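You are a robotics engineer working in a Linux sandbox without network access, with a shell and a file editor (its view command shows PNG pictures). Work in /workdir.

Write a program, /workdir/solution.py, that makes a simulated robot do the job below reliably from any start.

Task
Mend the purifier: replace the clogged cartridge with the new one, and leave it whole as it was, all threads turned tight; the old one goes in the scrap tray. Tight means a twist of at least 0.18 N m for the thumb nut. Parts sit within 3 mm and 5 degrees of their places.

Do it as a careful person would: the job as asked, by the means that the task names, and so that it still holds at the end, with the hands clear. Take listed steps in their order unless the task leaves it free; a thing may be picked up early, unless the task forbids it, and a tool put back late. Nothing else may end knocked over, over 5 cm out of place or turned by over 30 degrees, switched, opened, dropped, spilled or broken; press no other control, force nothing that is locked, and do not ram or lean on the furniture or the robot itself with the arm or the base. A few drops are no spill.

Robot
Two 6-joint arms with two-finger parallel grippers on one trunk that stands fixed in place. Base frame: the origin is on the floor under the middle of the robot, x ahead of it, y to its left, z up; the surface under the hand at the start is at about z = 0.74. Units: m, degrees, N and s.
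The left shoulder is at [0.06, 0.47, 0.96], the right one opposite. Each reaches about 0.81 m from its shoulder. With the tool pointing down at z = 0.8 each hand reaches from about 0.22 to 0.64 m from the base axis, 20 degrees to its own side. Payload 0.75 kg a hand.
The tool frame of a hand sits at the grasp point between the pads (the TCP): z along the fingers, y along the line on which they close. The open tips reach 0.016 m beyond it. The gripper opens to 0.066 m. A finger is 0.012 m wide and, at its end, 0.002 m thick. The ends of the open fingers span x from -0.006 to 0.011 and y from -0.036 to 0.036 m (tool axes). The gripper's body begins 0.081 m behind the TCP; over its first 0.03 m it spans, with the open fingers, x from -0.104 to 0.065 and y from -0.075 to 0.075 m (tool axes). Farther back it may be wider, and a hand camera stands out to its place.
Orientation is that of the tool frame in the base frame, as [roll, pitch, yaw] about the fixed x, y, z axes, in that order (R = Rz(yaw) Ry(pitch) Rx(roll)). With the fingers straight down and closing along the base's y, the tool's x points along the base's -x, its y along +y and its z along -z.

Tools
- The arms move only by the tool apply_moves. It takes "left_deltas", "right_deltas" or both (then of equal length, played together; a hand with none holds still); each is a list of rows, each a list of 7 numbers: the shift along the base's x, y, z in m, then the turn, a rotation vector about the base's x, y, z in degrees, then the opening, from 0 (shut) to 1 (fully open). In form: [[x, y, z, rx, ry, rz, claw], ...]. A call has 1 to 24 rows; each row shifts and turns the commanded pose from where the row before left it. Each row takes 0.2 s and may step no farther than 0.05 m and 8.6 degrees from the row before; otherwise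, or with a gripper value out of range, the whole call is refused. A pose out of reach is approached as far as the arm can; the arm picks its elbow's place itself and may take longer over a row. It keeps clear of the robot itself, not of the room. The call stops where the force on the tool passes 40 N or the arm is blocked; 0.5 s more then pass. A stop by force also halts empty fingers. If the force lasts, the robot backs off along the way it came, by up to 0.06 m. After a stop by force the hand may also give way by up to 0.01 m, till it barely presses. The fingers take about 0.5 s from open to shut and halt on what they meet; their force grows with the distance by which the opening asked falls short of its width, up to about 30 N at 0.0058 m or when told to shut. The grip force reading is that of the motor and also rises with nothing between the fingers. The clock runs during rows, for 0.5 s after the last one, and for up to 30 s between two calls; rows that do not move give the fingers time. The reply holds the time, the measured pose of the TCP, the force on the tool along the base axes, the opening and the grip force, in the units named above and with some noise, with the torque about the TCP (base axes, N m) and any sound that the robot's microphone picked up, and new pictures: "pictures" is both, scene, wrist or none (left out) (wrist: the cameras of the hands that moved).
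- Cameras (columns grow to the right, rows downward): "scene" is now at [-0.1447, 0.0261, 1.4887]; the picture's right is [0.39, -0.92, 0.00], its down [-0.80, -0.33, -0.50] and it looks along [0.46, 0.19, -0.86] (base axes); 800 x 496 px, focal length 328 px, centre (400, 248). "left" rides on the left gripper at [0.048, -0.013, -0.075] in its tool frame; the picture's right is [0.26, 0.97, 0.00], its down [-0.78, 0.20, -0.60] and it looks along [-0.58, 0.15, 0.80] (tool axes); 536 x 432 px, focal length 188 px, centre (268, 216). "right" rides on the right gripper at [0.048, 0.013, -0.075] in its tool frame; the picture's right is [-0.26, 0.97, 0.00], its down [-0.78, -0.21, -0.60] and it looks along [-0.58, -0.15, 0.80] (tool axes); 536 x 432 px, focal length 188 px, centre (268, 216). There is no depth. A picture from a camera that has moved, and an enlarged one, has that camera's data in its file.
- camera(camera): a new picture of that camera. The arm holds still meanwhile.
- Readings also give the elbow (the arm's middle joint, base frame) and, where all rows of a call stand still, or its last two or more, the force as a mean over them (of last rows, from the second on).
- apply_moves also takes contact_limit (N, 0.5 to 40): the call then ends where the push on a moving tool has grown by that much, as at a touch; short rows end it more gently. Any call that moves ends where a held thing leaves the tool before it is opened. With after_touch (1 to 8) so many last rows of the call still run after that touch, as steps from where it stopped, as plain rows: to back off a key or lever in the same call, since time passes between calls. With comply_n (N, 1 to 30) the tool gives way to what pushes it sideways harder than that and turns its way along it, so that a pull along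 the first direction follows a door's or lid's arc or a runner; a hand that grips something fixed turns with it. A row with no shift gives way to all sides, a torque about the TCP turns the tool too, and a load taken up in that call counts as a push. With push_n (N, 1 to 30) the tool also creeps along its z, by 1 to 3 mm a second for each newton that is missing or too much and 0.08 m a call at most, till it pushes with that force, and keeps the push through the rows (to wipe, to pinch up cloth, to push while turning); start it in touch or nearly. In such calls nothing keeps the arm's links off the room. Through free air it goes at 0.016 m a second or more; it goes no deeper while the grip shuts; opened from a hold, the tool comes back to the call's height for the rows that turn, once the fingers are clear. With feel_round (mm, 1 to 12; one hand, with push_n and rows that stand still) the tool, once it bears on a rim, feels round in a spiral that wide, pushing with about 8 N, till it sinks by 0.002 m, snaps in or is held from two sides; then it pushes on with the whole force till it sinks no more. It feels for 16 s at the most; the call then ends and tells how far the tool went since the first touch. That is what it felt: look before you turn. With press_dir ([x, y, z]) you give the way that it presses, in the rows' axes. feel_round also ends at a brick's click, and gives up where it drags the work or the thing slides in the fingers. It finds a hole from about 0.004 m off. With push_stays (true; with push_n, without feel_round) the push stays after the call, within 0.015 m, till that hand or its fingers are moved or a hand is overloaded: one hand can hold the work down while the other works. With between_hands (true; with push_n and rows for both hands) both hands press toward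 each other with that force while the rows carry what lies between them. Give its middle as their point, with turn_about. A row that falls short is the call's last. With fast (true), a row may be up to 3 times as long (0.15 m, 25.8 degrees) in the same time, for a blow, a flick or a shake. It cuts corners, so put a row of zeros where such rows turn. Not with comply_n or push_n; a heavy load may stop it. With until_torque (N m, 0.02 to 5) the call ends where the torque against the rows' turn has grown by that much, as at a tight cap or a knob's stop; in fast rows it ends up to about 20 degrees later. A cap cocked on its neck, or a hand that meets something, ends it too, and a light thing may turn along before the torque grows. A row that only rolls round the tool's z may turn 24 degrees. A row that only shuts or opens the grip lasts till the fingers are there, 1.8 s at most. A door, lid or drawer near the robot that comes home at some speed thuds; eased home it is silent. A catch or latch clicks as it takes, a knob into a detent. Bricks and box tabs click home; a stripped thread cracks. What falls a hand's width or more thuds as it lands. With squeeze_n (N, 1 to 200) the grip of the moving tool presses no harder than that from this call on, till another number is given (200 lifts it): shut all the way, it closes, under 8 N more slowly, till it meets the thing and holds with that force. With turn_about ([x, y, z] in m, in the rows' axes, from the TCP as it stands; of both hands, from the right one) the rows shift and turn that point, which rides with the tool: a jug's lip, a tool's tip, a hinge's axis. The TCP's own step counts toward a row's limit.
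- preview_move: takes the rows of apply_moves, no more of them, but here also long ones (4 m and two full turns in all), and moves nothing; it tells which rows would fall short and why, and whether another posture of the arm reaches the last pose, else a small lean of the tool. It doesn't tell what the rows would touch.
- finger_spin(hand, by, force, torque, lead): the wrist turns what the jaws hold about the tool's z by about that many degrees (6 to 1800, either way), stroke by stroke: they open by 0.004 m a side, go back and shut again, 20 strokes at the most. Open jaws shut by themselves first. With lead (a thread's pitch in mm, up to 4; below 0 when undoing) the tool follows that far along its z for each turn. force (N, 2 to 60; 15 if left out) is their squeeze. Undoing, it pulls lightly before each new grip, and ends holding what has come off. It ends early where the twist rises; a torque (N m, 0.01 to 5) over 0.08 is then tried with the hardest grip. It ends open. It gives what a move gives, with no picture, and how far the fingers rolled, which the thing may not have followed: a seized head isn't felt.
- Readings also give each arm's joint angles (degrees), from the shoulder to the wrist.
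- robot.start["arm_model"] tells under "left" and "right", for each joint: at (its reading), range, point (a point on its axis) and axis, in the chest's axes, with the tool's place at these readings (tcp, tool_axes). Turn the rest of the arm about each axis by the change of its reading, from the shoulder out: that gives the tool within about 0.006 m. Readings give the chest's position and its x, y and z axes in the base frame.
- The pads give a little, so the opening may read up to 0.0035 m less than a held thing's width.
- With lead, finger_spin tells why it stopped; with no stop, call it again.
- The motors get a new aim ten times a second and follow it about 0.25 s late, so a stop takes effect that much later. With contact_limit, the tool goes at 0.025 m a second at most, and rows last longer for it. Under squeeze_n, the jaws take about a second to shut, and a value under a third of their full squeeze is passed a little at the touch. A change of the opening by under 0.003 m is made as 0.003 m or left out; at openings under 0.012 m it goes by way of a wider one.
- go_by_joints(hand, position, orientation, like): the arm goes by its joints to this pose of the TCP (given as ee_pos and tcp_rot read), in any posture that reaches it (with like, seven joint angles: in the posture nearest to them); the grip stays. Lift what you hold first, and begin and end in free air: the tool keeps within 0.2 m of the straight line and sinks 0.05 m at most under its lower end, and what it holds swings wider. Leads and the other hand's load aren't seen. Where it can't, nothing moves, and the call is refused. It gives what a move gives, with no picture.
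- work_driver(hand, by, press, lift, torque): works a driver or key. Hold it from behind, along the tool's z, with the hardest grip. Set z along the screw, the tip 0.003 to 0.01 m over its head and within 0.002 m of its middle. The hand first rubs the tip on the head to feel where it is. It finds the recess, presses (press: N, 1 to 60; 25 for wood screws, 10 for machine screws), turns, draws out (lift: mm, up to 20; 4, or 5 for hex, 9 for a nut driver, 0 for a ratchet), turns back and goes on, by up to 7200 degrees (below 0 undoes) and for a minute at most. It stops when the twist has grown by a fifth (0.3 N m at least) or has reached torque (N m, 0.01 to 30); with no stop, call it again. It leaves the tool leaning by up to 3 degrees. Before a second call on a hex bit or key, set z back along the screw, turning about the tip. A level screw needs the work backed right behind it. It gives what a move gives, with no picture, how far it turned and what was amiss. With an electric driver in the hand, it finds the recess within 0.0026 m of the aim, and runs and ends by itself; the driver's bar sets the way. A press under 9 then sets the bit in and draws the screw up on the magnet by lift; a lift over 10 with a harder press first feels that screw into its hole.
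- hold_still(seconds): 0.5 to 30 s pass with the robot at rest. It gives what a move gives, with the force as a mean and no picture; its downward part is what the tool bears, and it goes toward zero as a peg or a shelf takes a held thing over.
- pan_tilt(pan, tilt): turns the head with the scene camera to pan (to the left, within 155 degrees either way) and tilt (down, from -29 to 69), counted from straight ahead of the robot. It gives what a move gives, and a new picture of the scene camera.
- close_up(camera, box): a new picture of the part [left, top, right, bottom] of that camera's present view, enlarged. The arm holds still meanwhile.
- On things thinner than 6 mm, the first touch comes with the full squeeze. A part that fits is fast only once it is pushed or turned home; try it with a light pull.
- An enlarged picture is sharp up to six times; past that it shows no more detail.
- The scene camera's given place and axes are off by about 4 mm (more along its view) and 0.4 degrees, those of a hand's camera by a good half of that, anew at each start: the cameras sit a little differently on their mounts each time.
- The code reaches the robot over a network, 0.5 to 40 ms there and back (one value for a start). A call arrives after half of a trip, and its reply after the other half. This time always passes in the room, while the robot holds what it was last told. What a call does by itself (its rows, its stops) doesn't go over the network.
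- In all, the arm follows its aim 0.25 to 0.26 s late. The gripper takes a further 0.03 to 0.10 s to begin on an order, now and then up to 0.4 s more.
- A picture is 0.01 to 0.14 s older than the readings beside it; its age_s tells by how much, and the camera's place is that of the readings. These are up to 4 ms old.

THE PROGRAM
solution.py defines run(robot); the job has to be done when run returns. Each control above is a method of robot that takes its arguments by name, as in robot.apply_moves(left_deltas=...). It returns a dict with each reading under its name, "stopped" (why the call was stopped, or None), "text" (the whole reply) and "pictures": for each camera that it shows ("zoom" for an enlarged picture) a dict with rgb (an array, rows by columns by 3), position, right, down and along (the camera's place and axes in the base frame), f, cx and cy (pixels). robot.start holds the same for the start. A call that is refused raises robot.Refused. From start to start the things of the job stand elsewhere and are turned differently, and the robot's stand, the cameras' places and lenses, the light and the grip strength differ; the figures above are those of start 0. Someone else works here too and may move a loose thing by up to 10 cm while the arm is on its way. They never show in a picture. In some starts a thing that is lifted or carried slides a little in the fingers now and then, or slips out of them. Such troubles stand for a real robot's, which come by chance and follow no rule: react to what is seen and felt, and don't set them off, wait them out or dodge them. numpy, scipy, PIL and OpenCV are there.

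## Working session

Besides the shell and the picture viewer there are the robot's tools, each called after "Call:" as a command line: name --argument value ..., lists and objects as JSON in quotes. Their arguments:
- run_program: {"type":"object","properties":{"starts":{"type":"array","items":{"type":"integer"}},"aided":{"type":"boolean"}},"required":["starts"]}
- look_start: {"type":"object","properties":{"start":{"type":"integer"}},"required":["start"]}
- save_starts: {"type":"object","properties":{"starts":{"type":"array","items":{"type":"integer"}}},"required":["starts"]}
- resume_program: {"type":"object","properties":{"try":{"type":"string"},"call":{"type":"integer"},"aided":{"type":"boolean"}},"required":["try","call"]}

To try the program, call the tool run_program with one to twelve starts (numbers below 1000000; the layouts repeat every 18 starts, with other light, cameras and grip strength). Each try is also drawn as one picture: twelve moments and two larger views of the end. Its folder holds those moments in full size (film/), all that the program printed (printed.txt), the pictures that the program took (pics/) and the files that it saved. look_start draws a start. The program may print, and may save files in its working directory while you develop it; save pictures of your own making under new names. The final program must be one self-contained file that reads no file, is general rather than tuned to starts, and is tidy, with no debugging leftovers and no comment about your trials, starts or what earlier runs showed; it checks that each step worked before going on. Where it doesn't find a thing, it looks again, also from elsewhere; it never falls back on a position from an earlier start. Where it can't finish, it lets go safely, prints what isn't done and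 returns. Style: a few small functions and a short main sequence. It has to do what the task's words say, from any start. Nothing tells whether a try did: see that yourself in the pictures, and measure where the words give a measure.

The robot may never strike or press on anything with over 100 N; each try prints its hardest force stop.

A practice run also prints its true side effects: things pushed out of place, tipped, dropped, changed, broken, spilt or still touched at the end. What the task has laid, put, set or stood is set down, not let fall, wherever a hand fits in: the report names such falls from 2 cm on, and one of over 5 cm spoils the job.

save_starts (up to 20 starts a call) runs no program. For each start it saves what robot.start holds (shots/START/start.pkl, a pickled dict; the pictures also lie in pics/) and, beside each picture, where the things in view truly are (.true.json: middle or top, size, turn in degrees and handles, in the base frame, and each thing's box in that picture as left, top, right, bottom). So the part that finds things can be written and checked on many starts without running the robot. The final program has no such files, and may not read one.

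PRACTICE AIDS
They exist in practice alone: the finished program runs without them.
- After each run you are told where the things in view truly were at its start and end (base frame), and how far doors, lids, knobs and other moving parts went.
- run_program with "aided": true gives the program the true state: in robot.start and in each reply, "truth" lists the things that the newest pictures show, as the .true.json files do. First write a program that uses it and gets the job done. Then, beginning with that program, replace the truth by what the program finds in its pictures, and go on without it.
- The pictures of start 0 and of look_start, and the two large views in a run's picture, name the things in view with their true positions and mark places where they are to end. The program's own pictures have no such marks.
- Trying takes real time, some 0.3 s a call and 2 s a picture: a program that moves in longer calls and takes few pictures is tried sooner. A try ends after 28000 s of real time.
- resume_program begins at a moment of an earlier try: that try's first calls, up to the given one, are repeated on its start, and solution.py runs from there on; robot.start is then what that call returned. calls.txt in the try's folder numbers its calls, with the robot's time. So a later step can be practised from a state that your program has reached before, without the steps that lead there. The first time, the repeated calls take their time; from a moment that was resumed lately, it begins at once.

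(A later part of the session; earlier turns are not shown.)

```bash
cd /workdir && cat part2.py
```

```text
class View:
    """A hand camera's picture, with the camera's calibrated place."""

    def __init__(self, arm, picture):
        self.arm, self.rgb, self.width = arm, picture["rgb"], arm.width
        self.f, self.centre = picture["f"], np.array([picture["cx"], picture["cy"]]) - 0.5
        R = camera_axes(picture) @ arm.eye_axes.T
        self.read = arm.read = arm.ik(picture["position"] - R @ arm.given_eye, R, arm.read)
        self.place()
        self.find_edges()

    def find_edges(self):
        self.log = np.log(cv2.GaussianBlur(self.rgb.astype(np.float32), (0, 0), 1.0) + 15)
        self.slopes = [cv2.Sobel(self.log, -1, *order) / 8 for order in ((1, 0), (0, 1))]

    def coarse(self, X, size):
        """This view, shrunk so that a pixel spans at least this size at X."""
        shrink, view = min((X - self.eye) @ self.axes[:, 2] / self.f / size, 1.0), copy.copy(self)
        view.rgb = cv2.resize(self.rgb, None, fx=max(shrink, 0.05), fy=max(shrink, 0.05), interpolation=cv2.INTER_AREA)
        view.f, view.centre = self.f * shrink, (self.centre + 0.5) * shrink - 0.5
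        view.find_edges()
        return view

    def place(self):
        self.tcp, self.tool = self.arm.fk(self.read + self.arm.offsets)[:2]
        self.eye, self.axes = self.tcp + self.tool @ self.arm.eye, self.tool @ self.arm.eye_axes

    def pixel(self, X):
        seen = (X - self.eye) @ self.axes
        return seen[..., :2] / np.maximum(seen[..., 2:], 1e-3) * self.f + self.centre

    def sample(self, image, uv):
        uv = uv.astype(np.float32)
        return cv2.remap(image, uv[..., 0], uv[..., 1], cv2.INTER_LINEAR)

    def edge(self, uv, normal):
        """Colour change across an edge, for rows of pixels with one normal to a row."""
        gx, gy = (self.sample(slope, uv) for slope in self.slopes)
        return np.linalg.norm(gx * normal[:, None, :1] + gy * normal[:, None, 1:], axis=-1)

    def shows(self, X):
        """Which points lie in the picture and not behind a finger."""
        uv = self.pixel(X)
        shown = np.all((uv > 3) & (uv < np.array(self.rgb.shape[1::-1]) - 4), axis=-1)
        for side in (1, -1):
            start, end = (((P - self.tcp) @ self.tool) * [1, side, 1] - [0, self.width / 2, 0] for P in (X, self.eye))
            a, b = (P @ FINGER_PLANES[:, :3].T + FINGER_PLANES[:, 3] - 0.0008 for P in (start, end))
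            share = a / (a - b + 1e-12)
            enter = np.where(a > b, share, 0).max(-1).clip(0)
            leave = np.where(a < b, share, 1).min(-1)
            shown &= enter >= leave
        return shown


FINGER = np.array([(8.7, 0, 16), (-1, 0, 16), (8.7, 2.6, 16), (-1, 2.6, 16), (-26, 6, -50), (-26, 30, -50),
                   (22, 6, -45), (22, 29, -45), (33, 6, -55), (33, 30, -55), (-26, 6, -74), (22, 6, -72),
                   (-26, 34, -74), (22, 34, -72)]) / 1000
FINGER_PLANES = ConvexHull(FINGER).equations


class Shape:
    """A round thing: solid cylinders (radius, foot, top) and the rims (radius, height) that show as edges."""

    def __init__(self, solids, rims, sides=()):
        self.solids, self.rims, self.sides = (
            np.reshape(rows, (-1, size)) / 1000 for rows, size in ((solids, 3), (rims, 2), (sides, 3)))

    def under(self, other, height):
        """This shape with another one set on it at that height."""
        return Shape(*(1000 * np.r_[mine, its + height * (np.arange(its.shape[1]) > 0)] for mine, its in
                       ((self.solids, other.solids), (self.rims, other.rims), (self.sides, other.sides))))

    def hides(self, P, eye):
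        d = eye - P
        hidden = np.zeros(len(P), bool)
        for radius, foot, top in self.solids:
            t0, t1 = np.sort([(foot + 2e-4 - P[:, 2]) / d[:, 2], (top - 2e-4 - P[:, 2]) / d[:, 2]], 0).clip(0, 1)
            t = np.clip(-(P * d)[:, :2].sum(1) / (d * d)[:, :2].sum(1), t0, t1)
            hidden |= (t1 > t0) & (np.linalg.norm((P + t[:, None] * d)[:, :2], axis=1) < radius - 2e-4)
        return hidden

    def outline(self, eye):
        """Points and directions of the edges that show from this eye, in the thing's own axes."""
        P, T = [], []
        for radius, height in self.rims:
            a = np.linspace(0, 2 * np.pi, int(24 + radius * 2500), endpoint=False)
            P.append(np.c_[radius * np.cos(a), radius * np.sin(a), 0 * a + height])
            T.append(np.c_[-np.sin(a), np.cos(a), 0 * a])
        for radius, foot, top in self.sides:
            z = np.arange(foot + 0.001, top, 0.003)
            for a in heading_of(eye) + np.array([1, -1]) * np.arccos(min(1, radius / np.hypot(*eye[:2]))):
                P.append(np.c_[0 * z + radius * np.cos(a), 0 * z + radius * np.sin(a), z])
                T.append(np.tile(UP, (len(z), 1)))
        P, T = np.concatenate(P), np.concatenate(T)
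        keep = ~self.hides(P, eye)
        return P[keep], T[keep]


def trace(view, shape, p, R, cover=None):
    """The shape's visible edge points at this pose, their pixels and their normals in the picture."""
    P, T = shape.outline((view.eye - p) @ R)
    X, T = P @ R.T + p, T @ R.T
    keep = view.shows(X)
    if cover:
        keep &= ~cover[0].hides((X - cover[1]) @ cover[2], (view.eye - cover[1]) @ cover[2])
    return with_normals(view, X[keep], T[keep])


def with_normals(view, X, T):
    uv = view.pixel(X)
    along = unit(view.pixel(X + 1e-4 * T) - uv + 1e-12)
    return X, uv, np.c_[-along[:, 1], along[:, 0]]


def best_shifts(view, X, normal, plane, reach):
    """Scores and shifts along the two axes of this plane that lay these edge points best on real edges."""
    pixels = reach * view.f / ((X.mean(0) - view.eye) @ view.axes[:, 2])
    steps = np.linspace(-reach, reach, 2 * int(min(abs(pixels), 20)) + 3)
    shifts = np.stack(np.meshgrid(steps, steps), -1).reshape(-1, 2) @ plane.T
    strength = view.edge(view.pixel(X[::2, None] + shifts), normal[::2])
    score = (strength / (strength + 0.04)).mean(0).reshape(len(steps), -1)
    score = (score * (score == ndimage.maximum_filter(score, 5))).ravel()
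    return [(score[peak], shifts[peak]) for peak in np.argsort(-score)[:3]]


def edge_offsets(view, uv, normal, spread):
    """How far the nearest real edge lies from each point, and how much to trust it."""
    steps = np.arange(-2.5 * spread - 1, 2.5 * spread + 1.1, 0.5)
    strength = view.edge(uv[:, None] + steps[:, None] * normal[:, None], normal)
    a, b, c = strength[:, :-2], strength[:, 1:-1], strength[:, 2:]
    peak = (b > a) & (b >= c)
    offset = np.where(peak, steps[1:-1] + 0.25 * (a - c) / np.minimum(a - 2 * b + c, -1e-9), 0)
    weight = peak * b ** 2 / (b ** 2 + 0.03 ** 2) * np.exp(-0.5 * (offset / spread) ** 2)
    weight /= np.maximum(weight.sum(1, keepdims=True), 1)
    return (weight * offset).sum(1) / (weight.sum(1) + 1e-9), weight.sum(1)


def refine(view, shape, pose, guess, slack, spreads, cover=None):
    """Pull a pose onto the picture's edges; slack is how far its place and tilt may be from the guess."""
    p, R = pose
    for spread in spreads:
        X, uv, normal = trace(view, shape, p, R, cover)
        if len(X) < 20:
            return 0.0, *guess
        offset, weight = edge_offsets(view, uv, normal, spread)
        moves = list(np.eye(3)) + [np.cross(axis, X - p) for axis in R.T[:2]]
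        J = np.stack([((view.pixel(X + 1e-5 * move) - uv) * normal).sum(1) / 1e-5 for move in moves], 1)
        gone = np.r_[p - guess[0], (rotvec(R @ guess[1].T) @ R)[:2]]
        A = J.T * weight / spread ** 2 * min(1, 60 / len(X))
        step = np.linalg.solve(A @ J + np.diag(slack ** -2.0), A @ offset - gone / slack ** 2)
        p, R = p + step[:3], turn(R[:, :2] @ step[3:]) @ R
    return weight.mean(), p, R


def spaced(extent, gap):
    """Evenly spaced values from minus to plus this extent, or just zero if it is small against the gap."""
    count = round(extent / gap)
    return np.arange(-count, count + 1) * extent / max(count, 1)


def fit(view, shape, p, R=np.eye(3), reach=0.01, depth=0.003, tilt=0.001, cover=None):
    """Quality, foot point and axes of a shape that stands within reach of this pose and about at its level."""
    frame = np.eye(3) if view.tool[2, 2] < -0.7 else view.tool
    radius, height = shape.rims.mean(0)
    middle, level = p + R[:, 2] * height, frame[:, 2]
    coarse, fine = view.coarse(middle, max(0.001, reach / 30)), view.coarse(middle, 0.00025)
    slack, drop = np.r_[0.03 + (depth - 0.03) * np.abs(level), tilt * np.ones(2)], (middle - view.eye) @ level
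    starts, fits = [(1.0, p, R)], []
    for zoom, *leans in itertools.product(1 + spaced(depth / abs(drop), 0.0018 / radius),
                                          *(spaced(extent, 0.002 / height) for extent in slack[3:])):
        axes = turn(R[:, :2] @ leans) @ R
        foot = view.eye + (middle - view.eye) * zoom - axes[:, 2] * height
        X, _, normal = trace(coarse, shape, foot, axes, cover)
        if len(X) >= 20:
            starts += [(score, foot + way, axes) for score, way in best_shifts(coarse, X, normal, frame[:, :2], reach)]
    for _, *start in sorted(starts, key=lambda start: -start[0])[:5 + len(starts) // 8]:
        start = refine(coarse, shape, start, (p, R), slack, (2, 2, 1.5, 1, 1, 0.7), cover)[1:]
        fits.append(refine(fine, shape, start, (p, R), slack, (3, 2, 1.5, 1, 1), cover))
    return best([(0.0, p, R)] + fits)


def fit_fingers(view, eye):
    """Quality and place of the camera on the hand that lays the open fingertips' outlines on the picture."""
    lines = [((8.7, 0, 16), (-9.6, 0, 0)), ((-0.9, 0, 16), (-7.8, 2.1, -22)), ((8.7, 2.6, 16), (4.5, 9.3, -22))]
    share = np.linspace(0.08, 0.92, 14)[:, None]
    P = np.concatenate([((a + share * d) / 1000 + [0, view.width / 2, 0]) * [1, s, 1] for s in (1, -1) for a, d in lines])
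    T = np.repeat([unit(np.multiply(d, [1, s, 1])) for s in (1, -1) for _, d in lines], len(share), 0)
    for spread in (0, 8, 6, 4, 3, 2, 1.5, 1):
        X, uv, normal = with_normals(view, (P - eye) @ view.tool.T + view.eye, T @ view.tool.T)
        if spread:
            offset, weight = edge_offsets(view, uv, normal, spread)
            weight = weight * view.edge((uv + offset[:, None] * normal)[:, None], normal)[:, 0].clip(0, 0.1) * 10
        else:
            way = best_shifts(view, X, normal, view.axes[:, :2], 0.009)[0][1]
            offset, weight = ((view.pixel(X + way) - uv) * normal).sum(1), np.ones(len(X))
        J = np.stack([((view.pixel(X - 1e-5 * axis) - uv) * normal).sum(1) / 1e-5 for axis in view.tool.T], 1)
        eye = eye + np.linalg.solve(J.T * weight @ J + np.eye(3) * 1e5, J.T * weight @ offset)
    return weight.mean(), eye


def calibrate_camera(arm):
    """Find where the camera sits on the hand, with another ground behind the fingers if need be."""
    for p in (arm.pose[0], np.array([0.3, 0.2 * arm.sign, 1.06])):
        arm.travel(p, tool_axes(0))
        view = arm.look(p - 0.008 * UP, 0.033)
        quality, arm.eye = best(fit_fingers(view, arm.given_eye + arm.eye_axes[:, 2] * depth)
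                                for depth in np.linspace(-0.009, 0.009, 7))
        if quality > 0.65:
            return
    raise Trouble(f"the {arm.side} camera does not show the fingertips clearly")


def calibrate_joints(arm, sights):
    """Find the joint offsets under which all these sights show one upright purifier on the table."""
    seen = [(view.read, (p + 0.13 * R[:, 2] - view.tcp) @ view.tool, R[:, 2] @ view.tool) for view, p, R in sights]

    def misfit(x):
        errors = [x[:6] / np.radians([1.0, 1.0, 1.0, 3.0, 3.0, 2.0]), [(x[8] - TABLE) / 0.003]]
        for read, top, axis in seen:
            p, R = arm.fk(read + x[:6])[:2]
            errors += [(p + R @ top - x[6:] - 0.13 * UP) / 0.0004, (R @ axis)[:2] / 0.002]
        return np.concatenate(errors)

    x = least_squares(misfit, np.r_[arm.offsets, sights[0][1]], loss="soft_l1", x_scale=0.01).x
    arm.offsets = x[:6]
    for view, _, _ in sights:
        view.place()
    return x[6:]


CLOSED = [(62, 0, 18.3), (58.3, 0, 22), (29, 22, 130.5), (27.5, 130, 132), (14, 137, 147)]
FOOT = Shape(CLOSED, [(62, 18.3), (58.3, 22)])
HEAD = Shape(CLOSED, [(29, 122), (29, 130.5), (4.1, 147)], [(29, 122, 130.5)])
WHOLE = FOOT.under(HEAD, 0)
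ARC = np.linspace(0, np.pi, 17)
SPOUT = np.r_[[(14.5, 46, z) for z in range(30, 105, 10)],
              np.c_[43.5 - 29 * np.cos(ARC), 46 + 0 * ARC, 111 + 26.5 * np.sin(ARC)]] / 1000


def fit_whole(view, near):
    """The closed purifier as seen through a camera whose tilt is not known yet."""
    foot, axes = fit(view, FOOT, near, reach=0.06, depth=0.02, tilt=0.05)[1:]
    head = fit(view, HEAD, foot, axes, reach=0.015, depth=0.01)[1] + 0.13 * axes[:, 2]
    pose = foot, align(UP, head - foot)
    return refine(view, WHOLE, pose, pose, np.array([0.02, 0.02, 0.02, 0.1, 0.1]), (5, 4, 3, 3, 2, 2, 1.5, 1, 1, 1))


def find_spout(views, foot):
    """The spout's path from the purifier's foot: the turn at which edges run along it rather than across."""
    def score(path):
        X, T, total = path + foot, unit(np.gradient(path, axis=0)), 0.0
        for view in views:
            keep = view.shows(X) & ~WHOLE.hides(path, view.eye - foot)
            if keep.any():
                _, uv, normal = with_normals(view, X[keep], T[keep])
                half = 0.004 * view.f / ((X[keep] - view.eye) @ view.axes[:, 2:])
                band = uv[:, None] + normal[:, None] * (half * np.linspace(-1, 1, 13))[..., None]
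                along = (view.edge(band, normal) - view.edge(band, normal[:, ::-1] * [1, -1])).mean(1)
                total += (along / (np.abs(along) + 0.05)).sum()
        return total

    return max((SPOUT @ turn(UP * yaw).T for yaw in np.radians(np.arange(0, 360, 3))), key=score)


CELL = 0.005
GRID = np.stack(np.meshgrid(np.arange(0.15, 0.7, CELL), np.arange(-0.6, 0.6, CELL), [TABLE], indexing="ij"), -1)[:, :, 0]


def cell_at(point):
    return tuple(np.round((point - GRID[0, 0])[:2] / CELL).astype(int))


def from_above(view, height=0.0):
    """Which cells show at this height, and how much redder, bluer and lighter than the table they are."""
    X = GRID + UP * height
    shown = view.shows(X)
    red, green, blue = np.moveaxis(view.sample(view.log, view.pixel(X)), -1, 0)
    tint = np.stack([red - green, blue - green, green])
    if not shown.any():
        return shown, *tint
    wood = shown & (tint[1] <= np.percentile(tint[1][shown], 45))
    return shown, *(tint - np.median(tint[:, wood], axis=1)[:, None, None])


def blur(values, shown, size):
    total, weight = (ndimage.gaussian_filter(1.0 * field, size / CELL) for field in (values * shown, shown))
    return total / (weight + 1e-3)


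def patches(view, radius, height):
    """Points of the table over which something of about this size stands out, the clearest first."""
    shown, red, blue, light = from_above(view, height)
    odd = ((np.abs(blue) > 0.14) | (light < -0.7)) & (red < 0.25)
    score = (blur(odd, shown, 0.5 * radius) - blur(odd, shown, 1.5 * radius)) * shown
    peaks = (score == ndimage.maximum_filter(score, 7)) & (score > 0.2)
    return GRID[peaks][np.argsort(-score[peaks])]


def room_on_table(views):
    """For each cell, how far the bare table reaches around it."""
    bare = np.zeros(GRID.shape[:2], bool)
    for view in views:
        shown, red, blue, light = from_above(view)
        bare |= shown & (blur(red, shown, 0.005) < 0.05) & (np.abs(blur(blue, shown, 0.004)) < 0.12) & (light > -0.6)
    return ndimage.distance_transform_edt(np.pad(ndimage.binary_opening(bare), 1))[1:-1, 1:-1] * CELL


def tray_middle(view):
    """The middle of the red tray's floor, and how much of the tray shows around it."""
    shown, red, _, _ = from_above(view, 0.02)
    inside = ndimage.distance_transform_edt(ndimage.binary_closing(shown & (red > 0.25))) * CELL
    cell = np.unravel_index(ndimage.gaussian_filter(inside, 2).argmax(), inside.shape)
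    return GRID[cell] + UP * 0.004, inside[cell]
```

```bash
cd /workdir && sed -n 1,420p part3.py
```

```text
BASE = Shape(CLOSED[:2] + [(35, 22, 30), (4, 30, 142)], 1000 * FOOT.rims)
NUT = Shape([(8.5, 0, 5), (13.5, 5, 15)], [(13.7, 14), (12.9, 15), (4.25, 15), (13.7, 4.5), (8.5, 0)],
            [(13.9, 5, 14), (8.5, 0, 4.5)])
NECK = 0.0045
UPTURNED_NUT = Shape([(13.5, 5, 15)], [(13.7, 14), (12.9, 15), (5.25, 15 + 1000 * NECK), (13.7, 4.5)], [(13.9, 5, 14)])
HOUSING = Shape([(29, 0, 108.5), (27.5, 108, 110)], [(29, 100), (29, 108.5), (27.5, 110), (4.75, 110), (29, 0)],
                [(29, 0, 108.5)])
LID = Shape(1000 * HOUSING.solids, [(29, 100), (29, 108.5), (27.5, 110)], [(29, 100, 108.5)])
BLOCK = Shape([(20, 0, 22)], [(20, 22), (20, 0), (4.75, 20.5), (6.4, 22)], [(20, 0, 22)])
RING = Shape([(17, 0, 8)], [(17, 8), (17, 0), (5.8, 8)])
CARTRIDGE = Shape([(20, 0, 6), (19, 6, 54), (20, 54, 60)],
                  [(20, 60), (20, 54), (20, 6), (20, 0), (6.4, 60), (6.4, 0)], [(19.5, 6, 54)])
LOOKOUTS = [(0.31, 0.10, 0.0), (0.36, 0.22, 0.2), (0.33, 0.34, 0.0), (0.40, 0.40, 0.1), (0.28, 0.22, -0.1)]
TRUNK = [(0.0, 0.0, 0.215, 0.87), (-2.0, 0.0, 2.19, 0.81)]
MEETING = np.array([0.31, 0.0, 1.03])
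NUDGES = [0.0007 * np.sqrt(k) * np.array([np.cos(2.4 * k), np.sin(2.4 * k), 0]) for k in range(16)]
TIPPING = np.radians([-32, 43])
SEEN = 0.42
SEEN_KNURLED = 0.35
FOUND = 0.6
STROKE = 158
PULL = 7.0
TIGHT = 0.3
LEAD = 0.00125 * 2 * STROKE / 360


class Part:
    """A part: its height on the purifier, the height at which the pads take it, and where it is now."""

    def __init__(self, name, shape, seat, hold, pad_x=0.003):
        self.name, self.shape, self.seat, self.hold = name, shape, seat, hold
        self.radius, _, self.height = shape.solids.max(0)
        self.width, self.opening = 2 * self.radius, min(2 * self.radius + 0.016, OPEN)
        self.pad, self.small = np.array([pad_x, 0.0, 0.010]), shape in (NUT, RING, BLOCK)
        self.foot, self.axes, self.upturned, self.spot = None, np.eye(3), False, None
        self.in_hand, self.lean, self.lift = None, 0.0, 0.0

    @property
    def middle(self):
        return self.foot + self.axes[:, 2] * self.height / 2

    @property
    def lying(self):
        return abs(self.axes[2, 2]) < 0.5

    @property
    def stands(self):
        return not self.lying and not self.upturned

    @property
    def heading(self):
        return heading_of(self.axes[:, 2])

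    @property
    def ground(self):
        """The level of what it rests on."""
        return self.middle[2] - self.radius if self.lying else self.foot[2] + NECK * self.upturned

    def tcp(self, R):
        """Where the tool goes to take it, with the fingertips clear of the ground."""
        p = self.foot + self.axes[:, 2] * self.hold - R @ self.pad
        return p + UP * max(0.0, self.ground + 0.0027 - (p + FINGER[:2] @ R.T)[:, 2].min())

    def hides(self, point, eye):
        return self.shape.hides(np.array([point - self.foot]) @ self.axes, (eye - self.foot) @ self.axes)[0]

    def flip(self):
        self.foot, self.axes = self.foot + self.axes[:, 2] * self.height, self.axes * [1, -1, -1]

    def ride(self, arm):
        """Take the pose that the hand gives it."""
        p, R = arm.pose
        self.foot, self.axes = p + R @ self.in_hand[0], R @ self.in_hand[1]

    @property
    def across(self):
        return abs(self.in_hand[1][2, 2]) < 0.5

    def sit_in(self, arm):
        p, R = arm.pose
        self.in_hand = (self.foot - p) @ R, R.T @ self.axes


class Bench:
    """What is known of the table and the things on it."""

    def __init__(self, robot):
        self.robot, self.arms = robot, [Arm(robot, "left"), Arm(robot, "right")]
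        self.body = Part("purifier", FOOT, 0.0, 0.0)
        self.nut = Part("thumb nut", NUT, 0.132, 0.0125, pad_x=0.0015)
        self.housing = Part("housing with its lid", HOUSING, 0.022, 0.084)
        self.block = Part("carbon block", BLOCK, 0.098, 0.0115)
        self.ring = Part("centring ring", RING, 0.090, 0.004)
        self.old = Part("clogged cartridge", CARTRIDGE, 0.030, 0.045)
        self.new = Part("new cartridge", CARTRIDGE, 0.030, 0.045)
        self.stack = [self.old, self.ring, self.block, self.housing, self.nut]
        self.loose = []
        self.worker = self.spout = self.room = self.tray = None
        self.lean = 0.0

    def nearest_arm(self, p):
        return min(self.arms, key=lambda arm: np.linalg.norm(p - arm.points[1]))

    def other(self, arm):
        return self.arms[arm is self.arms[0]]

    def holder(self, part):
        return next((arm for arm in self.arms if arm.load is part), None)

    def lean_for(self, part):
        """How far the working hand leans with this part; the nut is turned about the hand's own axis."""
        return self.lean * (part is not self.nut)

    def place_stack(self):
        for part in self.stack:
            part.foot, part.axes = self.body.foot + UP * (part.seat + part.lift), np.eye(3)

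    def shape(self):
        """The purifier with the parts that are on it now; those that have play on the rod only hide its edges."""
        shape = BASE
        for part in self.stack:
            solid = Shape([1000 * np.array([part.radius, 0, part.height + 0.01 * (part is self.nut)])], [])
            shape = shape.under(HOUSING if part is self.housing else solid, part.seat)
        return shape

    def obstacles(self):
        """Upright cylinders as x, y, radius and top."""
        rows = TRUNK + [(*self.body.foot[:2], radius, TABLE + top) for radius, _, top in self.shape().solids]
        rows += [(x, y, 0.008, z + 0.005) for x, y, z in self.spout[8::2] + self.body.foot]
        rows += [(*part.middle[:2], part.radius + 0.015 * part.lying, part.foot[2] + part.height) for part in self.loose]
        return np.array(rows)


def hand_points(opening):
    """Points on the fingers and in the gripper's body, in tool axes."""
    finger = np.concatenate([np.linspace(FINGER[a], FINGER[b], 7) for a, b in ((2, 9), (3, 5), (0, 8), (1, 4), (5, 9))])
    finger = finger + [0, opening / 2, 0]
    body = [point for count, levels in ((11, [-0.078]), (5, [-0.11, -0.14, -0.17, -0.2])) for point in
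            itertools.product(np.linspace(-0.104, 0.065, count), np.linspace(-0.075, 0.075, count), levels)]
    return np.r_[finger, finger * [1, -1, 1], body]


def margins(bench, arm, part, point, R, rise):
    """For each of these tool axes, the room and the reach that are left with the pads at this point."""
    p, things = point - R @ part.pad, bench.obstacles()
    things = things[np.linalg.norm(things[:, :2] - point[:2], axis=1) > 0.02]
    X = (hand_points(part.opening) @ R.transpose(0, 2, 1) + p[:, None])[:, :, None]
    clear = np.maximum(np.linalg.norm(X[..., :2] - things[:, :2], axis=-1) - things[:, 2], X[..., 2] - things[:, 3])
    spare = np.minimum(arm.spare_reach(p, R), arm.spare_reach(p + UP * rise, R))
    return np.minimum(clear.min((1, 2)), spare + 0.01).clip(max=0.025)


def posture(bench, arm, part, point, lean, rise=0.06, headings=None):
    """The margin and the tool axes of the best way to bring the pads to this point and lift them from it.

    For several leans at one heading, the hand leans sideways: that keeps the wrist from going straight.
    """
    if headings is None:
        turns = [-90, -75, 75, 90] if np.ndim(lean) else np.arange(-135, 136, 15)
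        headings = arm.bearing(point) + np.radians(turns)
    R = np.array([[tool_axes(heading, each) for heading in headings] for each in np.atleast_1d(lean)])
    awkward = np.abs((headings - arm.bearing(point) + np.pi) % (2 * np.pi) - np.pi)
    margin = np.min([margins(bench, arm, part, point, axes, rise) for axes in R], 0) - 0.003 * awkward - (awkward > 2.6)
    return margin.max(), R[0, margin.argmax()]


def rod_posture(bench, part, lean):
    point = bench.body.foot + UP * (part.seat + part.hold)
    return posture(bench, bench.worker, part, point, lean, ROD + 0.01 - part.seat)


def free_spot(bench, arm, part, lean, booked=()):
    """The place on the bare table where this hand has the most room for this part."""
    choice = (-1.0, None)
    others = [(other, other.middle) for other in bench.loose] + [(other, other.spot) for other in booked]
    for spot, room in zip(GRID[::2, ::2].reshape(-1, 3), bench.room[::2, ::2].ravel()):
        limits = [0.025, room - part.radius - 0.015, spot[0] - 0.225, 0.25 * (0.60 - spot[0]),
                  np.linalg.norm(spot - arm.points[1]) - 0.31]
        for other, place in others:
            gap = 0.055 if {part, other} == {bench.housing, bench.block} else 0.02
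            limits.append(np.linalg.norm((spot - place)[:2]) - part.radius - other.radius - gap)
        penalty = 0.02 * np.linalg.norm(spot - arm.points[1])
        if min(limits) - penalty > max(choice[0], -0.03):
            margin = min(*limits, posture(bench, arm, part, spot + UP * part.hold, lean, 0.165)[0])
            choice = best([choice, (margin - penalty, spot)])
    if choice[0] < -0.025:
        raise Trouble(f"there is no room for the {part.name}")
    return choice[1]


def wide_views(bench, arm, near=None, count=len(LOOKOUTS)):
    """Pictures of the table from one place after another, the first from over this point."""
    poses = [(np.array([x, y * arm.sign, 1.06]), tool_axes(0, lean)) for x, y, lean in LOOKOUTS[:count]]
    if near is not None:
        R = tool_axes(arm.bearing(near))
        poses.insert(0, (arm.within_reach(np.r_[near[:2], 1.05] + 0.02 * R[:, 0], R), R))
    for p, R in poses:
        arm.travel(p, R)
        yield arm.look()


def lies(bench, part, point):
    """The poses in which a part may rest over this point of the table, each with the slack of its level and tilt."""
    yield point + UP * 0.006, np.eye(3), *((0.02, 0.05) if part is bench.body else (0.008, 0.003))
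    if part is bench.ring:
        yield point + UP * bench.block.height, np.eye(3), 0.005, 0.003
    if part.shape is CARTRIDGE or part.small and bench.room[cell_at(point)] > 0:
        for heading in np.radians(np.arange(0, 360 if part is bench.nut else 180, 30)):
            axis = np.array([np.cos(heading), np.sin(heading), 0])
            foot = point + UP * part.radius - axis * part.height / 2
            yield foot, np.c_[UP, np.cross(axis, UP), axis], 0.005, (0.2, 0.003)


def on_its_head(view, nut):
    """An upturned nut looks like an upright one sunk by its neck; it is told by its hole, which opens higher up."""
    view = view.coarse(nut.foot, 0.00025)
    holes = [trace(view, Shape([], 1000 * shape.rims[2]), nut.foot, nut.axes) for shape in (NUT, UPTURNED_NUT)]
    top, neck = (best_shifts(view, X, normal, np.eye(3)[:, :2], 0.001)[0][0] for X, _, normal in holes)
    return neck > top - 0.15


def examine(bench, view, part, point):
    """Quality, foot and axes of each way that the part may rest there; a fit that is much hidden counts less."""
    cover = None if part is bench.body else (bench.shape(), bench.body.foot, np.eye(3))
    for p, R, depth, tilt in lies(bench, part, point):
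        quality, p, R = fit(view, part.shape, p, R, 0.025, depth, tilt, cover)
        shown = len(trace(view, part.shape, p, R, cover)[0]) / len(part.shape.outline((view.eye - p) @ R)[0])
        yield quality * min(1.0, shown / 0.7), p, R


def sightings(bench, part):
    """Search the table with one hand's camera and then the other's: each view and pose that look like the part."""
    last = part.foot
    first = bench.arms[0] if last is None else bench.nearest_arm(last)
    known = [other for other in [bench.body] + bench.loose if other is not part and other.foot is not None
             and {part, other} != {bench.ring, bench.block}]
    for arm in (first, bench.other(first)):
        bench.other(arm).withdraw()
        for view in wide_views(bench, arm, last):
            points = [point for point in patches(view, part.radius, min(part.height / 2, 0.03))
                      if all(np.linalg.norm((point - other.middle)[:2]) > other.radius + 0.01 for other in known)]
            for point, close in [(point, arm.look(point + UP * 0.03, part.radius + 0.04)) for point in points[:4]]:
                quality, foot, axes = best(examine(bench, close, part, point))
                middle = foot + axes[:, 2] * part.height / 2
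                if quality > FOUND - 0.05 * part.small and not any(other.hides(middle, close.eye) for other in known):
                    yield close, foot, axes


def find(bench, part):
    """Take the first sighting of a part; one of a small part has to stand a second look from nearer by."""
    last = part.foot, part.axes
    for view, part.foot, part.axes in sightings(bench, part):
        if not part.small:
            return
        part.upturned = part is bench.nut and not part.lying and on_its_head(view, part)
        part.foot = part.foot + UP * max(0.0, TABLE - part.ground)
        R = tool_axes(view.arm.bearing(part.foot))
        view.arm.travel(view.arm.within_reach(np.r_[part.foot[:2], TABLE + 0.19] + 0.02 * R[:, 0], R), R)
        if see(view.arm, part, 0.008):
            return
    part.foot, part.axes = last
    raise Trouble(f"the {part.name} is nowhere to be seen")


def find_tray(bench):
    for arm in bench.arms[::-1]:
        for view in wide_views(bench, arm, bench.tray):
            middle, inside = tray_middle(view)
            if inside > 0.045:
                bench.tray = middle
                return arm.withdraw()
        arm.withdraw()
    raise Trouble("the scrap tray is nowhere to be seen")


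def calibrate(bench, arm):
    """Look at the closed purifier from four sides and fit the arm's joint offsets to what shows."""
    foot, views = bench.body.foot, []
    bench.other(arm).withdraw()
    for back, side, height in ((0.07, 0.0, 0.27), (0.04, 0.6, 0.22), (0.04, -0.6, 0.22), (0.03, 0.0, 0.2)):
        R = tool_axes(arm.bearing(foot) + side)
        p = arm.within_reach(foot + UP * height + (back + 0.02) * R[:, 0], R)
        arm.travel(p, R)
        arm.play([[0, 0, 0, 0, 0, 0, arm.claw]])
        views.append(arm.look([foot + UP * 0.02, foot + UP * 0.13], 0.07))
        sights = [(view, *fit_whole(view, foot)) for view in views]
        sights = [(view, p, R) for view, quality, p, R in sights if quality > FOUND]
        if sights:
            foot = calibrate_joints(arm, sights)
        for view in views:
            view.place()
    if len(sights) < 2:
        raise Trouble("the purifier does not show clearly")
    return foot, views


def reconcile(arms, feet):
    """Turn each arm's reckoning about its first joint till both put the purifier at the same place."""
    levers = np.array([np.cross(arm.axes[0], foot - arm.points[0]) for arm, foot in zip(arms, feet)])
    turns = np.linalg.solve(levers[:, :2].T * [1, -1], (feet[1] - feet[0])[:2])
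    for arm, angle in zip(arms, turns):
        arm.offsets[0] += angle
    return feet[1] + levers[1] * turns[1]


def survey(bench):
    """Calibrate both arms on the purifier, then find the free table, the tray and the new cartridge."""
    for arm in sorted(bench.arms, key=lambda arm: -arm.sign * arm.pose[0][1]):
        arm.withdraw()
    for arm in bench.arms:
        calibrate_camera(arm)
    find(bench, bench.body)
    bench.worker = bench.nearest_arm(bench.body.foot)
    arms = bench.other(bench.worker), bench.worker
    feet, views = zip(*(calibrate(bench, arm) for arm in arms))
    bench.spout = find_spout(views[1], feet[1])
    bench.body.foot = reconcile(arms, feet)
    leans = np.radians([0, 6, 12, 18, 24])
    bench.lean = max(leans, key=lambda lean: min(rod_posture(bench, bench.housing, lean)[0], 0.012) - 0.001 * lean)
    bench.room = room_on_table(list(wide_views(bench, bench.worker, count=3)))
    bench.worker.withdraw()
    find_tray(bench)
    find(bench, bench.new)
    bench.loose = [bench.new]


def see_purifier(bench, reach=0.008):
    """Correct the purifier's place at the height of the rod's tip; it slides easily."""
    arm, body, cover = bench.worker, bench.body, None
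    if arm.load:
        arm.load.ride(arm)
        cover = arm.load.shape, arm.load.foot, arm.load.axes
    view = arm.look([body.foot + UP * 0.02, body.foot + UP * 0.08], 0.06)
    quality, foot, axes = fit(view, bench.shape(), body.foot, reach=reach, depth=0.002, tilt=0.004, cover=cover)
    if quality < SEEN:
        raise Trouble("the purifier is not where it was")
    body.foot = foot + (axes[:, 2] - UP) * 0.13
    bench.place_stack()


def see(arm, part, reach, depth=0.003, tilt=0.003, least=SEEN, shape=None):
    """Correct a part's pose from a new picture; false if it is not there."""
    view = arm.look([part.foot, part.foot + part.axes[:, 2] * part.height], part.radius + reach)
    shape = shape or (UPTURNED_NUT if part.upturned else part.shape)
    quality, foot, axes = fit(view, shape, part.foot, part.axes, reach, depth, tilt)
    if quality > least:
        part.foot, part.axes = foot, axes
    return quality > least


def see_held(arm):
    """Measure how the load sits between the fingers; it may have slid."""
    part = arm.load
    part.ride(arm)
    if see(arm, part, 0.006, 0.004, 0.03 if part.height > 0.04 else 0.005) or see(arm, part, 0.012, 0.012, 0.12, FOUND):
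        part.sit_in(arm)


def shut_on(arm, part):
    """Shut the fingers and make sure by their gap that they hold this part."""
    if arm.support > TOUCH:
        raise Trouble(f"the fingers bear on something before they have the {part.name}")
    arm.grip(0)
    if not -0.0045 < arm.width - part.width < 0.002:
        raise Trouble(f"the fingers missed the {part.name}")


def take(bench, arm, part):
    shut_on(arm, part)
    part.sit_in(arm)
    part.in_hand[0][1] = -part.in_hand[1][1, 2] * part.hold
    arm.load = part
    for group in (bench.stack, bench.loose):
        if part in group:
            group.remove(part)


def let_go(arm):
    part, arm.load = arm.load, None
    part.ride(arm)
    arm.release(part.opening)


def grasp_posture(bench, arm, part):
    if part in bench.stack:
        part.lean = bench.lean
        return rod_posture(bench, part, part.lean)[1]
    if not part.lying:
        part.lean = bench.lean_for(part) * (arm is bench.worker)
        return posture(bench, arm, part, part.foot + UP * part.hold, part.lean)[1]
    part.lean = 0.0
    R = posture(bench, arm, part, part.middle, 0.0, headings=part.heading + np.array([0, np.pi]))[1]
    if R[:, 0] @ part.axes[:, 2] > 0:
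        part.flip()
    return R


def pick(bench, arm, part, approach=grasp_posture):
    """Come down on a part, looking at it on the way, take it and lift it clear."""
    on_rod = part in bench.stack
    bench.place_stack()
    bench.other(arm).withdraw()
    arm.grip(part.opening)
    for above, reach in ((0.10, 0.025), (0.032, 0.006)):
        R = approach(bench, arm, part)
        arm.travel(arm.within_reach(part.tcp(R) + UP * above, R), R)
        if on_rod:
            see_purifier(bench, reach)
        elif not see(arm, part, reach, tilt=(0.1, 0.003) if part.lying else 0.003,
                     least=SEEN_KNURLED if part is bench.nut else SEEN):
            raise Trouble(f"the {part.name} is not where it was")
    R = approach(bench, arm, part) if part.lying else R
    for above in (0.016, 0.004, 0.0):
        arm.go(part.tcp(R) + UP * above, R, step=0.006)
    arm.trim(part.tcp(R), np.zeros(3), level=True)
    if arm.support > TOUCH and part.small and not on_rod:
        arm.move(arm.pose[0] + UP * 0.0015, R, touch=True)
    take(bench, arm, part)
```

```bash
cd /workdir && sed -n 421,830p part3.py
```

```text
    rise = ROD + 0.01 - part.seat if on_rod else 0.03
    arm.go(arm.pose[0] + UP * rise, R, step=0.008, touch=True)


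def hand_over(bench, giver):
    """Pass a cartridge to the other hand, which takes it by the free end."""
    part, taker = giver.load, bench.other(giver)
    toward = np.array([0.0, giver.sign, 0.0])
    taker.withdraw()
    taker.grip(OPEN)
    sideways = [tool_axes(-arm.sign * np.pi / 2, np.pi / 2) @ turn(UP * arm.sign * roll)
                for arm, roll in ((giver, -np.pi / 2), (taker, np.pi))]
    R = tool_axes(giver.sign * np.pi / 2) if part.across else sideways[0]
    R = align(R @ part.in_hand[1][:, 2], toward) @ R
    giver.travel(MEETING - toward * part.height / 2 - R @ part.in_hand[0], R)
    part.ride(giver)
    part.flip()
    for back, reach, depth in ((0.11, 0.04, 0.03), (0.06, 0.008, 0.005), (0.032, 0.005, 0.003)):
        R = align(sideways[1][:, 2], -part.axes[:, 2]) @ sideways[1]
        taker.go(part.tcp(R) - back * R[:, 2], R)
        if not see(taker, part, reach, depth, 0.05):
            raise Trouble(f"the {taker.side} hand does not see the {part.name} that it is to take")
    for back in (0.016, 0.0):
        taker.go(part.tcp(R) - back * R[:, 2], R, step=0.006)
    take(bench, taker, part)
    giver.load, part.lean = None, 0.0
    giver.grip(OPEN)
    p, R = giver.pose
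    giver.go(p - 0.07 * R[:, 2], R, step=0.012)
    giver.withdraw()


def pass_to(bench, arm, part):
    """Hand a cartridge over till this hand has it by one end."""
    while bench.holder(part) is not arm or part.across:
        hand_over(bench, bench.holder(part))


def upright(part, R):
    """These tool axes, turned so that the held part stands straight."""
    return align(R @ part.in_hand[1][:, 2], UP) @ R


def lower(arm, foot, R, beyond):
    """Let the load down in short steps till something bears it; how far above this point its foot is then."""
    goal, z = foot - R @ arm.load.in_hand[0], arm.pose[0][2]
    while z > goal[2] - beyond and arm.support < TOUCH:
        z -= 0.0025 if arm.support < 0.6 * TOUCH else 0.001
        if not arm.move(np.r_[goal[:2], z], R, touch=True):
            break
    return arm.pose[0][2] - goal[2]


def leave(bench, arm):
    """Let go of the load on the table and lift the hand from it."""
    bench.loose.append(arm.load)
    let_go(arm)
    arm.go(arm.pose[0] + UP * 0.045, arm.pose[1], step=0.01)


def set_down(bench, arm, spot):
    """Stand the load on this spot, let go, and look that it stands."""
    part = arm.load
    R = posture(bench, arm, part, spot + UP * part.hold, part.lean)[1]
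    arm.travel(spot + UP * 0.04 - R @ part.in_hand[0], R)
    see_held(arm)
    R = upright(part, R)
    arm.go(spot + UP * 0.011 - R @ part.in_hand[0], R, step=0.007)
    arm.trim(spot, part.in_hand[0])
    lower(arm, spot, R, 0.016)
    leave(bench, arm)
    part.axes = np.eye(3)
    if not see(arm, part, 0.008):
        raise Trouble(f"the {part.name} does not stand where it was put")


def lay(bench, arm, spot, R):
    """Put the load down on this spot with the hand at these axes, whichever way up that leaves it."""
    part = arm.load
    foot = spot - R @ part.in_hand[1][:, 2] * part.height / 2
    arm.travel(foot + UP * (np.hypot(part.radius, part.height / 2) + 0.02) - R @ part.in_hand[0], R)
    lower(arm, foot, R, 0.005)
    leave(bench, arm)


def fetch_posture(bench, arm, part):
    """Tool axes for taking a fallen part, leaning as little as the things around it allow."""
    headings = part.heading + np.array([0, np.pi]) if part.lying else None
    ways = {lean: posture(bench, arm, part, part.middle, lean, headings=headings) for lean in np.radians(range(-24, 25, 8))}
    part.lean = max(ways, key=lambda lean: min(ways[lean][0], 0.01) - 0.001 * abs(lean))
    if ways[part.lean][0] < -0.02:
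        raise Trouble(f"no hand fits in where the {part.name} lies")
    return ways[part.lean][1]


def tip_posture(heading, bench, arm, part):
    """Tool axes for taking a part so that leaning the other way turns it a quarter toward standing."""
    part.lean = TIPPING[1]
    return tool_axes(part.heading if part.lying else heading, TIPPING[0])


def stand_up(bench, part):
    """Fetch a small part that lies wrong or hemmed in to the free table, and tip it there till it stands."""
    arm, approach = bench.worker, fetch_posture
    if part.stands and (arm.load or posture(bench, arm, part, part.foot + UP * part.hold, bench.lean_for(part))[0] > -0.003):
        return
    spot = free_spot(bench, arm, part, TIPPING)
    heading = heading_of(-posture(bench, arm, part, spot + UP * part.hold, TIPPING)[1][:, 0])
    for _ in range(6):
        if not arm.load:
            pick(bench, arm, part, approach)
        backward = part.across and part.in_hand[1][0, 2] > 0
        lay(bench, arm, spot, tool_axes(heading + np.pi * backward, part.lean))
        find(bench, part)
        if part.stands:
            return
        if part is not bench.nut and np.cos(part.heading - heading) < 0:
            part.flip()
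        in_line = not part.lying or np.cos(part.heading - heading) > 0.9
        approach = partial(tip_posture, heading) if in_line and np.linalg.norm(part.middle - spot) < 0.04 else fetch_posture
    raise Trouble(f"the {part.name} does not come to stand")


def park(bench, part):
    set_down(bench, bench.worker, bench.block.foot + UP * bench.block.height if part is bench.ring else part.spot)


def book_spots(bench):
    booked = []
    for part in (bench.block, bench.housing, bench.nut):
        part.spot = free_spot(bench, bench.worker, part, bench.lean_for(part), booked)
        booked.append(part)


def make_ready(bench, part):
    """Stand a cartridge that lies on its side, or that is out of reach, before the working hand."""
    if not bench.holder(part):
        reach = posture(bench, bench.worker, part, part.foot + UP * part.hold, bench.lean)[0]
        if part in bench.stack or reach > 0 and not part.lying:
            return
        pick(bench, bench.nearest_arm(part.foot), part)
    pass_to(bench, bench.worker, part)
    set_down(bench, bench.worker, free_spot(bench, bench.worker, part, 0.0))


def scrap(bench, part):
    """Stand the old cartridge in the tray, with whichever hand reaches there."""
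    arm = bench.nearest_arm(bench.tray)
    pass_to(bench, arm, part)
    for view in wide_views(bench, arm, bench.tray + 0.06 * unit((bench.tray - arm.points[1]) * [1, 1, 0])):
        middle, inside = tray_middle(view)
        if inside > 0.04:
            bench.tray = middle
            set_down(bench, arm, middle)
            return arm.withdraw()
    raise Trouble("the scrap tray is nowhere to be seen")


def over_rod(bench, R, stages):
    """Bring the load's hole over the rod, down through these heights of its foot; the tool axes for it."""
    arm, part = bench.worker, bench.worker.load
    arm.travel(arm.within_reach(bench.body.foot + UP * (ROD + 0.025) - R @ part.in_hand[0], R), R)
    see_held(arm)
    R = upright(part, R)
    for height, reach in zip(stages, (0.025, 0.004, 0.004)):
        see_purifier(bench, reach)
        arm.go(bench.body.foot + UP * height - R @ part.in_hand[0], R, step=0.006)
    return R


def slide_on(bench, R, entry):
    """Lower the load to its seat; where it catches, lift it a little and try beside that place."""
    arm, part, gap = bench.worker, bench.worker.load, 1.0
    for nudge in NUDGES:
        seat, axis = bench.body.foot + UP * part.seat + nudge, UP
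        if gap > entry - part.seat - 0.004:
            arm.trim(seat, part.in_hand[0] + part.in_hand[1][:, 2] * (ROD - entry))
        elif part is bench.housing and gap < 0.012:
            axis = UP - nudge / part.height
        elif part is bench.new and gap < part.height:
            seat, axis = seat - nudge, UP + 0.5 * nudge / part.height
        gap = lower(arm, seat, align(UP, axis) @ R, 0.012)
        if gap < (0.0055 if part is bench.housing else 0.015):
            return
        arm.move(arm.pose[0] + UP * 0.005, R, touch=True)
        see_held(arm)
        see_purifier(bench)
        R = upright(part, R)
    raise Trouble(f"the {part.name} does not go down the rod")


def is_seated(bench, part):
    """Look from over the rod whether a part sits at its place; of the housing, the loose lid tells that."""
    arm = bench.worker
    R = rod_posture(bench, part, bench.lean)[1]
    arm.travel(arm.within_reach(bench.body.foot + UP * (ROD + 0.03) - R @ part.pad, R), R)
    see_purifier(bench, 0.025)
    seat, demands = part.foot[2], {"least": 0.48, "shape": LID} if part is bench.housing else {}
    return see(arm, part, 0.004, **demands) and part.foot[2] < seat + 0.004


def thread(bench, part):
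    """Put the held part back on the rod, and look that it sits at its place."""
    arm = bench.worker
    entry = ROD - 0.094 * (part is bench.housing)
    R = over_rod(bench, rod_posture(bench, part, part.lean)[1], (ROD + 0.014, entry + 0.012, entry + 0.006))
    slide_on(bench, R, entry)
    let_go(arm)
    bench.stack.append(part)
    arm.go(arm.pose[0] + UP * max(0.03, TABLE + ROD + 0.025 - arm.pose[0][2]), R, step=0.012)
    if not is_seated(bench, part):
        raise Trouble(f"the {part.name} does not sit at its place")


def hover_over_nut(bench):
    arm, nut = bench.worker, bench.nut
    R = tool_axes(arm.bearing(nut.foot))
    bench.other(arm).withdraw()
    arm.grip(nut.opening)
    arm.travel(arm.within_reach(nut.tcp(R) + UP * 0.05, R), R)
    see_purifier(bench, 0.025)
    arm.go(nut.tcp(R) + UP * 0.014, R, step=0.008)
    arm.go(nut.tcp(R), R, step=0.006)


def grip_nut(bench, twist):
    """Roll the open hand to this twist, close it on the nut and bear down, so that the purifier stays put."""
    arm, nut = bench.worker, bench.nut
    bench.place_stack()
    if arm.adrift or np.linalg.norm(nut.tcp(arm.pose[1]) - arm.pose[0]) > 0.01:
        hover_over_nut(bench)
    arm.roll(twist - arm.twist)
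    see_purifier(bench)
    expected = nut.foot
    if not see(arm, nut, 0.004, least=SEEN_KNURLED):
        raise Trouble("the thumb nut does not show on the rod")
    nut.foot, nut.axes = (nut.foot + expected) / 2, np.eye(3)
    nut.lift = nut.foot[2] - bench.body.foot[2] - nut.seat
    R = tool_axes(arm.bearing(nut.foot) + np.radians(twist))
    if np.linalg.norm(nut.tcp(R) - arm.pose[0]) + 0.15 * np.hypot(*arm.pose[1][:2, 2]) > 0.005:
        arm.move(nut.tcp(R), R)
    arm.trim(nut.tcp(R), np.zeros(3), level=True)
    shut_on(arm, nut)
    nut.sit_in(arm)
    arm.move(arm.pose[0] - UP * 0.006, arm.pose[1], touch=True)


def comes_away(arm):
    """Pull lightly on what the fingers hold: true if it follows, else the hand eases back."""
    p, R = arm.pose
    for rise in np.arange(0.001, 0.03, 0.0015):
        arm.move(p + UP * rise, R, touch=True)
        if arm.support < -PULL:
            arm.move(p, R, touch=True)
            return False
        if arm.pose[0][2] > p[2] + 0.0055:
            break
    return True


def unscrew(bench):
    """Turn the nut off, stroke by stroke, till it follows a light pull."""
    arm, nut = bench.worker, bench.nut
    for _ in range(16):
        grip_nut(bench, -STROKE)
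        arm.roll(2 * STROKE)
        nut.lift += LEAD
        if nut.lift > 0.0055 and comes_away(arm) and arm.width > nut.width - 0.006:
            arm.load = nut
            return bench.stack.remove(nut)
        arm.release(nut.opening)
    raise Trouble("the thumb nut does not come off")


def start_nut(bench, nut):
    """Set the held nut on the rod's tip and turn it till its thread holds against a light pull."""
    arm = bench.worker
    for nudge in NUDGES[:10:2]:
        R = over_rod(bench, tool_axes(arm.bearing(bench.body.foot) + np.radians(STROKE)), (ROD + 0.012, ROD + 0.005))
        if abs(nut.in_hand[0][0]) > 0.0045:
            break
        arm.trim(bench.body.foot + nudge, nut.in_hand[0])
        lower(arm, bench.body.foot + UP * ROD + nudge, R, 0.012)
        arm.roll(-STROKE - arm.twist, step=12)
        if not comes_away(arm):
            let_go(arm)
            nut.lift = 0.007
            return bench.stack.append(nut)
    park(bench, nut)
    raise Trouble("the thumb nut does not take the thread as it is held")


def tighten(bench):
    """Run the nut down, slowly near its seat, and turn on till the wrist reads well over the twist asked."""
    arm, nut = bench.worker, bench.nut
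    if nut not in bench.stack:
        carry(bench, nut, start_nut)
    for _ in range(16):
        grip_nut(bench, STROKE)
        stopped = not arm.roll(-STROKE - arm.twist, step=3 if nut.lift < 0.0035 else 15, until_torque=0.2)
        for _ in range(10):
            if arm.torque > TIGHT or not stopped and arm.torque < 0.12:
                break
            arm.roll(-1.5)
        tight = arm.torque > TIGHT
        nut.lift -= LEAD * (not stopped)
        arm.release(nut.opening)
        if tight and nut.lift > 0.005:
            raise Trouble("the thumb nut jams above its seat")
        if tight:
            return
    raise Trouble("the thumb nut does not get tight")


def carry(bench, part, deliver):
    """Take a part from wherever it is now, unless a hand has it already, and deliver it."""
    if deliver is thread and part in bench.stack and is_seated(bench, part):
        return
    if part is bench.nut and part in bench.stack:
        unscrew(bench)
    if part is bench.new:
        make_ready(bench, part)
    if not bench.holder(part):
        pick(bench, bench.nearest_arm(part.foot) if part is bench.old and part in bench.loose else bench.worker, part)
    deliver(bench, part)


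def back_off(bench, arm):
    """After a mishap: note where a lost load must have gone, and get the hand clear."""
    if arm.lost_load:
        part = arm.load
        let_go(arm)
        on_rod = np.linalg.norm((part.foot - bench.body.foot)[:2]) < 0.008 and part.foot[2] < TABLE + ROD + 0.012
        (bench.stack if on_rod else bench.loose).append(part)
        part.foot, part.axes = np.r_[part.foot[:2], TABLE], np.eye(3)
    if not arm.load and arm.claw < 0.5:
        arm.grip(max(0.045, arm.width + 0.012))
    p, R = arm.pose
    if p[2] < 1.0 and R[2, 2] < -0.7:
        arm.move(p + UP * 0.05, R, step=0.012, touch=True)
    elif R[2, 2] > -0.7 and not arm.load:
        arm.move(p - 0.05 * R[:, 2], R, step=0.012, touch=True)


def persist(bench, part, step):
    """Run a step; after a mishap, look for its part again and start the step anew."""
    for attempt in range(7):
        try:
            if attempt:
                for arm in bench.arms:
                    back_off(bench, arm)
                if part in bench.loose:
                    find(bench, part)
                elif attempt > 1 and bench.worker:
                    find(bench, bench.body)
                if attempt > 2 and part in bench.stack and not is_seated(bench, part):
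                    bench.stack.remove(part)
                    bench.loose.append(part)
                    find(bench, part)
                if part and part.small and part not in bench.stack:
                    stand_up(bench, part)
            return step()
        except (Trouble, bench.robot.Refused) as trouble:
            print("Mishap:", trouble)
    raise Trouble("the mishaps go on")


def clear_hands(bench):
    """Stand whatever a hand still holds on the table, and take both hands away."""
    for arm in bench.arms:
        try:
            if arm.load:
                back_off(bench, arm)
            if arm.load:
                spot = free_spot(bench, arm, arm.load, arm.load.lean)
                lay(bench, arm, spot, posture(bench, arm, arm.load, spot + UP * arm.load.hold, arm.load.lean)[1])
        except (Trouble, bench.robot.Refused) as trouble:
            print("Mishap:", trouble)
        try:
            back_off(bench, arm)
            arm.withdraw()
        except (Trouble, bench.robot.Refused) as trouble:
            print("Mishap:", trouble)


def steps(bench):
    """The job as a list of steps: what each is, the part that it concerns, and how it is done."""
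    def moving(words, parts, deliver):
        return [(words.format(part.name), part, partial(carry, bench, part, deliver)) for part in parts]

    return [("look the table over", None, partial(survey, bench)),
            ("stand the new cartridge ready", bench.new, partial(make_ready, bench, bench.new)),
            ("find room for the parts", None, partial(book_spots, bench)),
            *moving("take the {} off", (bench.nut, bench.housing, bench.block, bench.ring), park),
            *moving("put the {} in the scrap tray", (bench.old,), scrap),
            *moving("put the {} on", (bench.new, bench.ring, bench.block, bench.housing), thread),
            *moving("start the {} on its thread", (bench.nut,), start_nut),
            ("turn the thumb nut tight", bench.nut, partial(tighten, bench))]


def run(robot):
    bench = Bench(robot)
    todo = steps(bench)
    try:
        while todo:
            persist(bench, *todo[0][1:])
            todo.pop(0)
    except Trouble:
        print("Not done:", "; ".join(step[0] for step in todo))
    clear_hands(bench)
```

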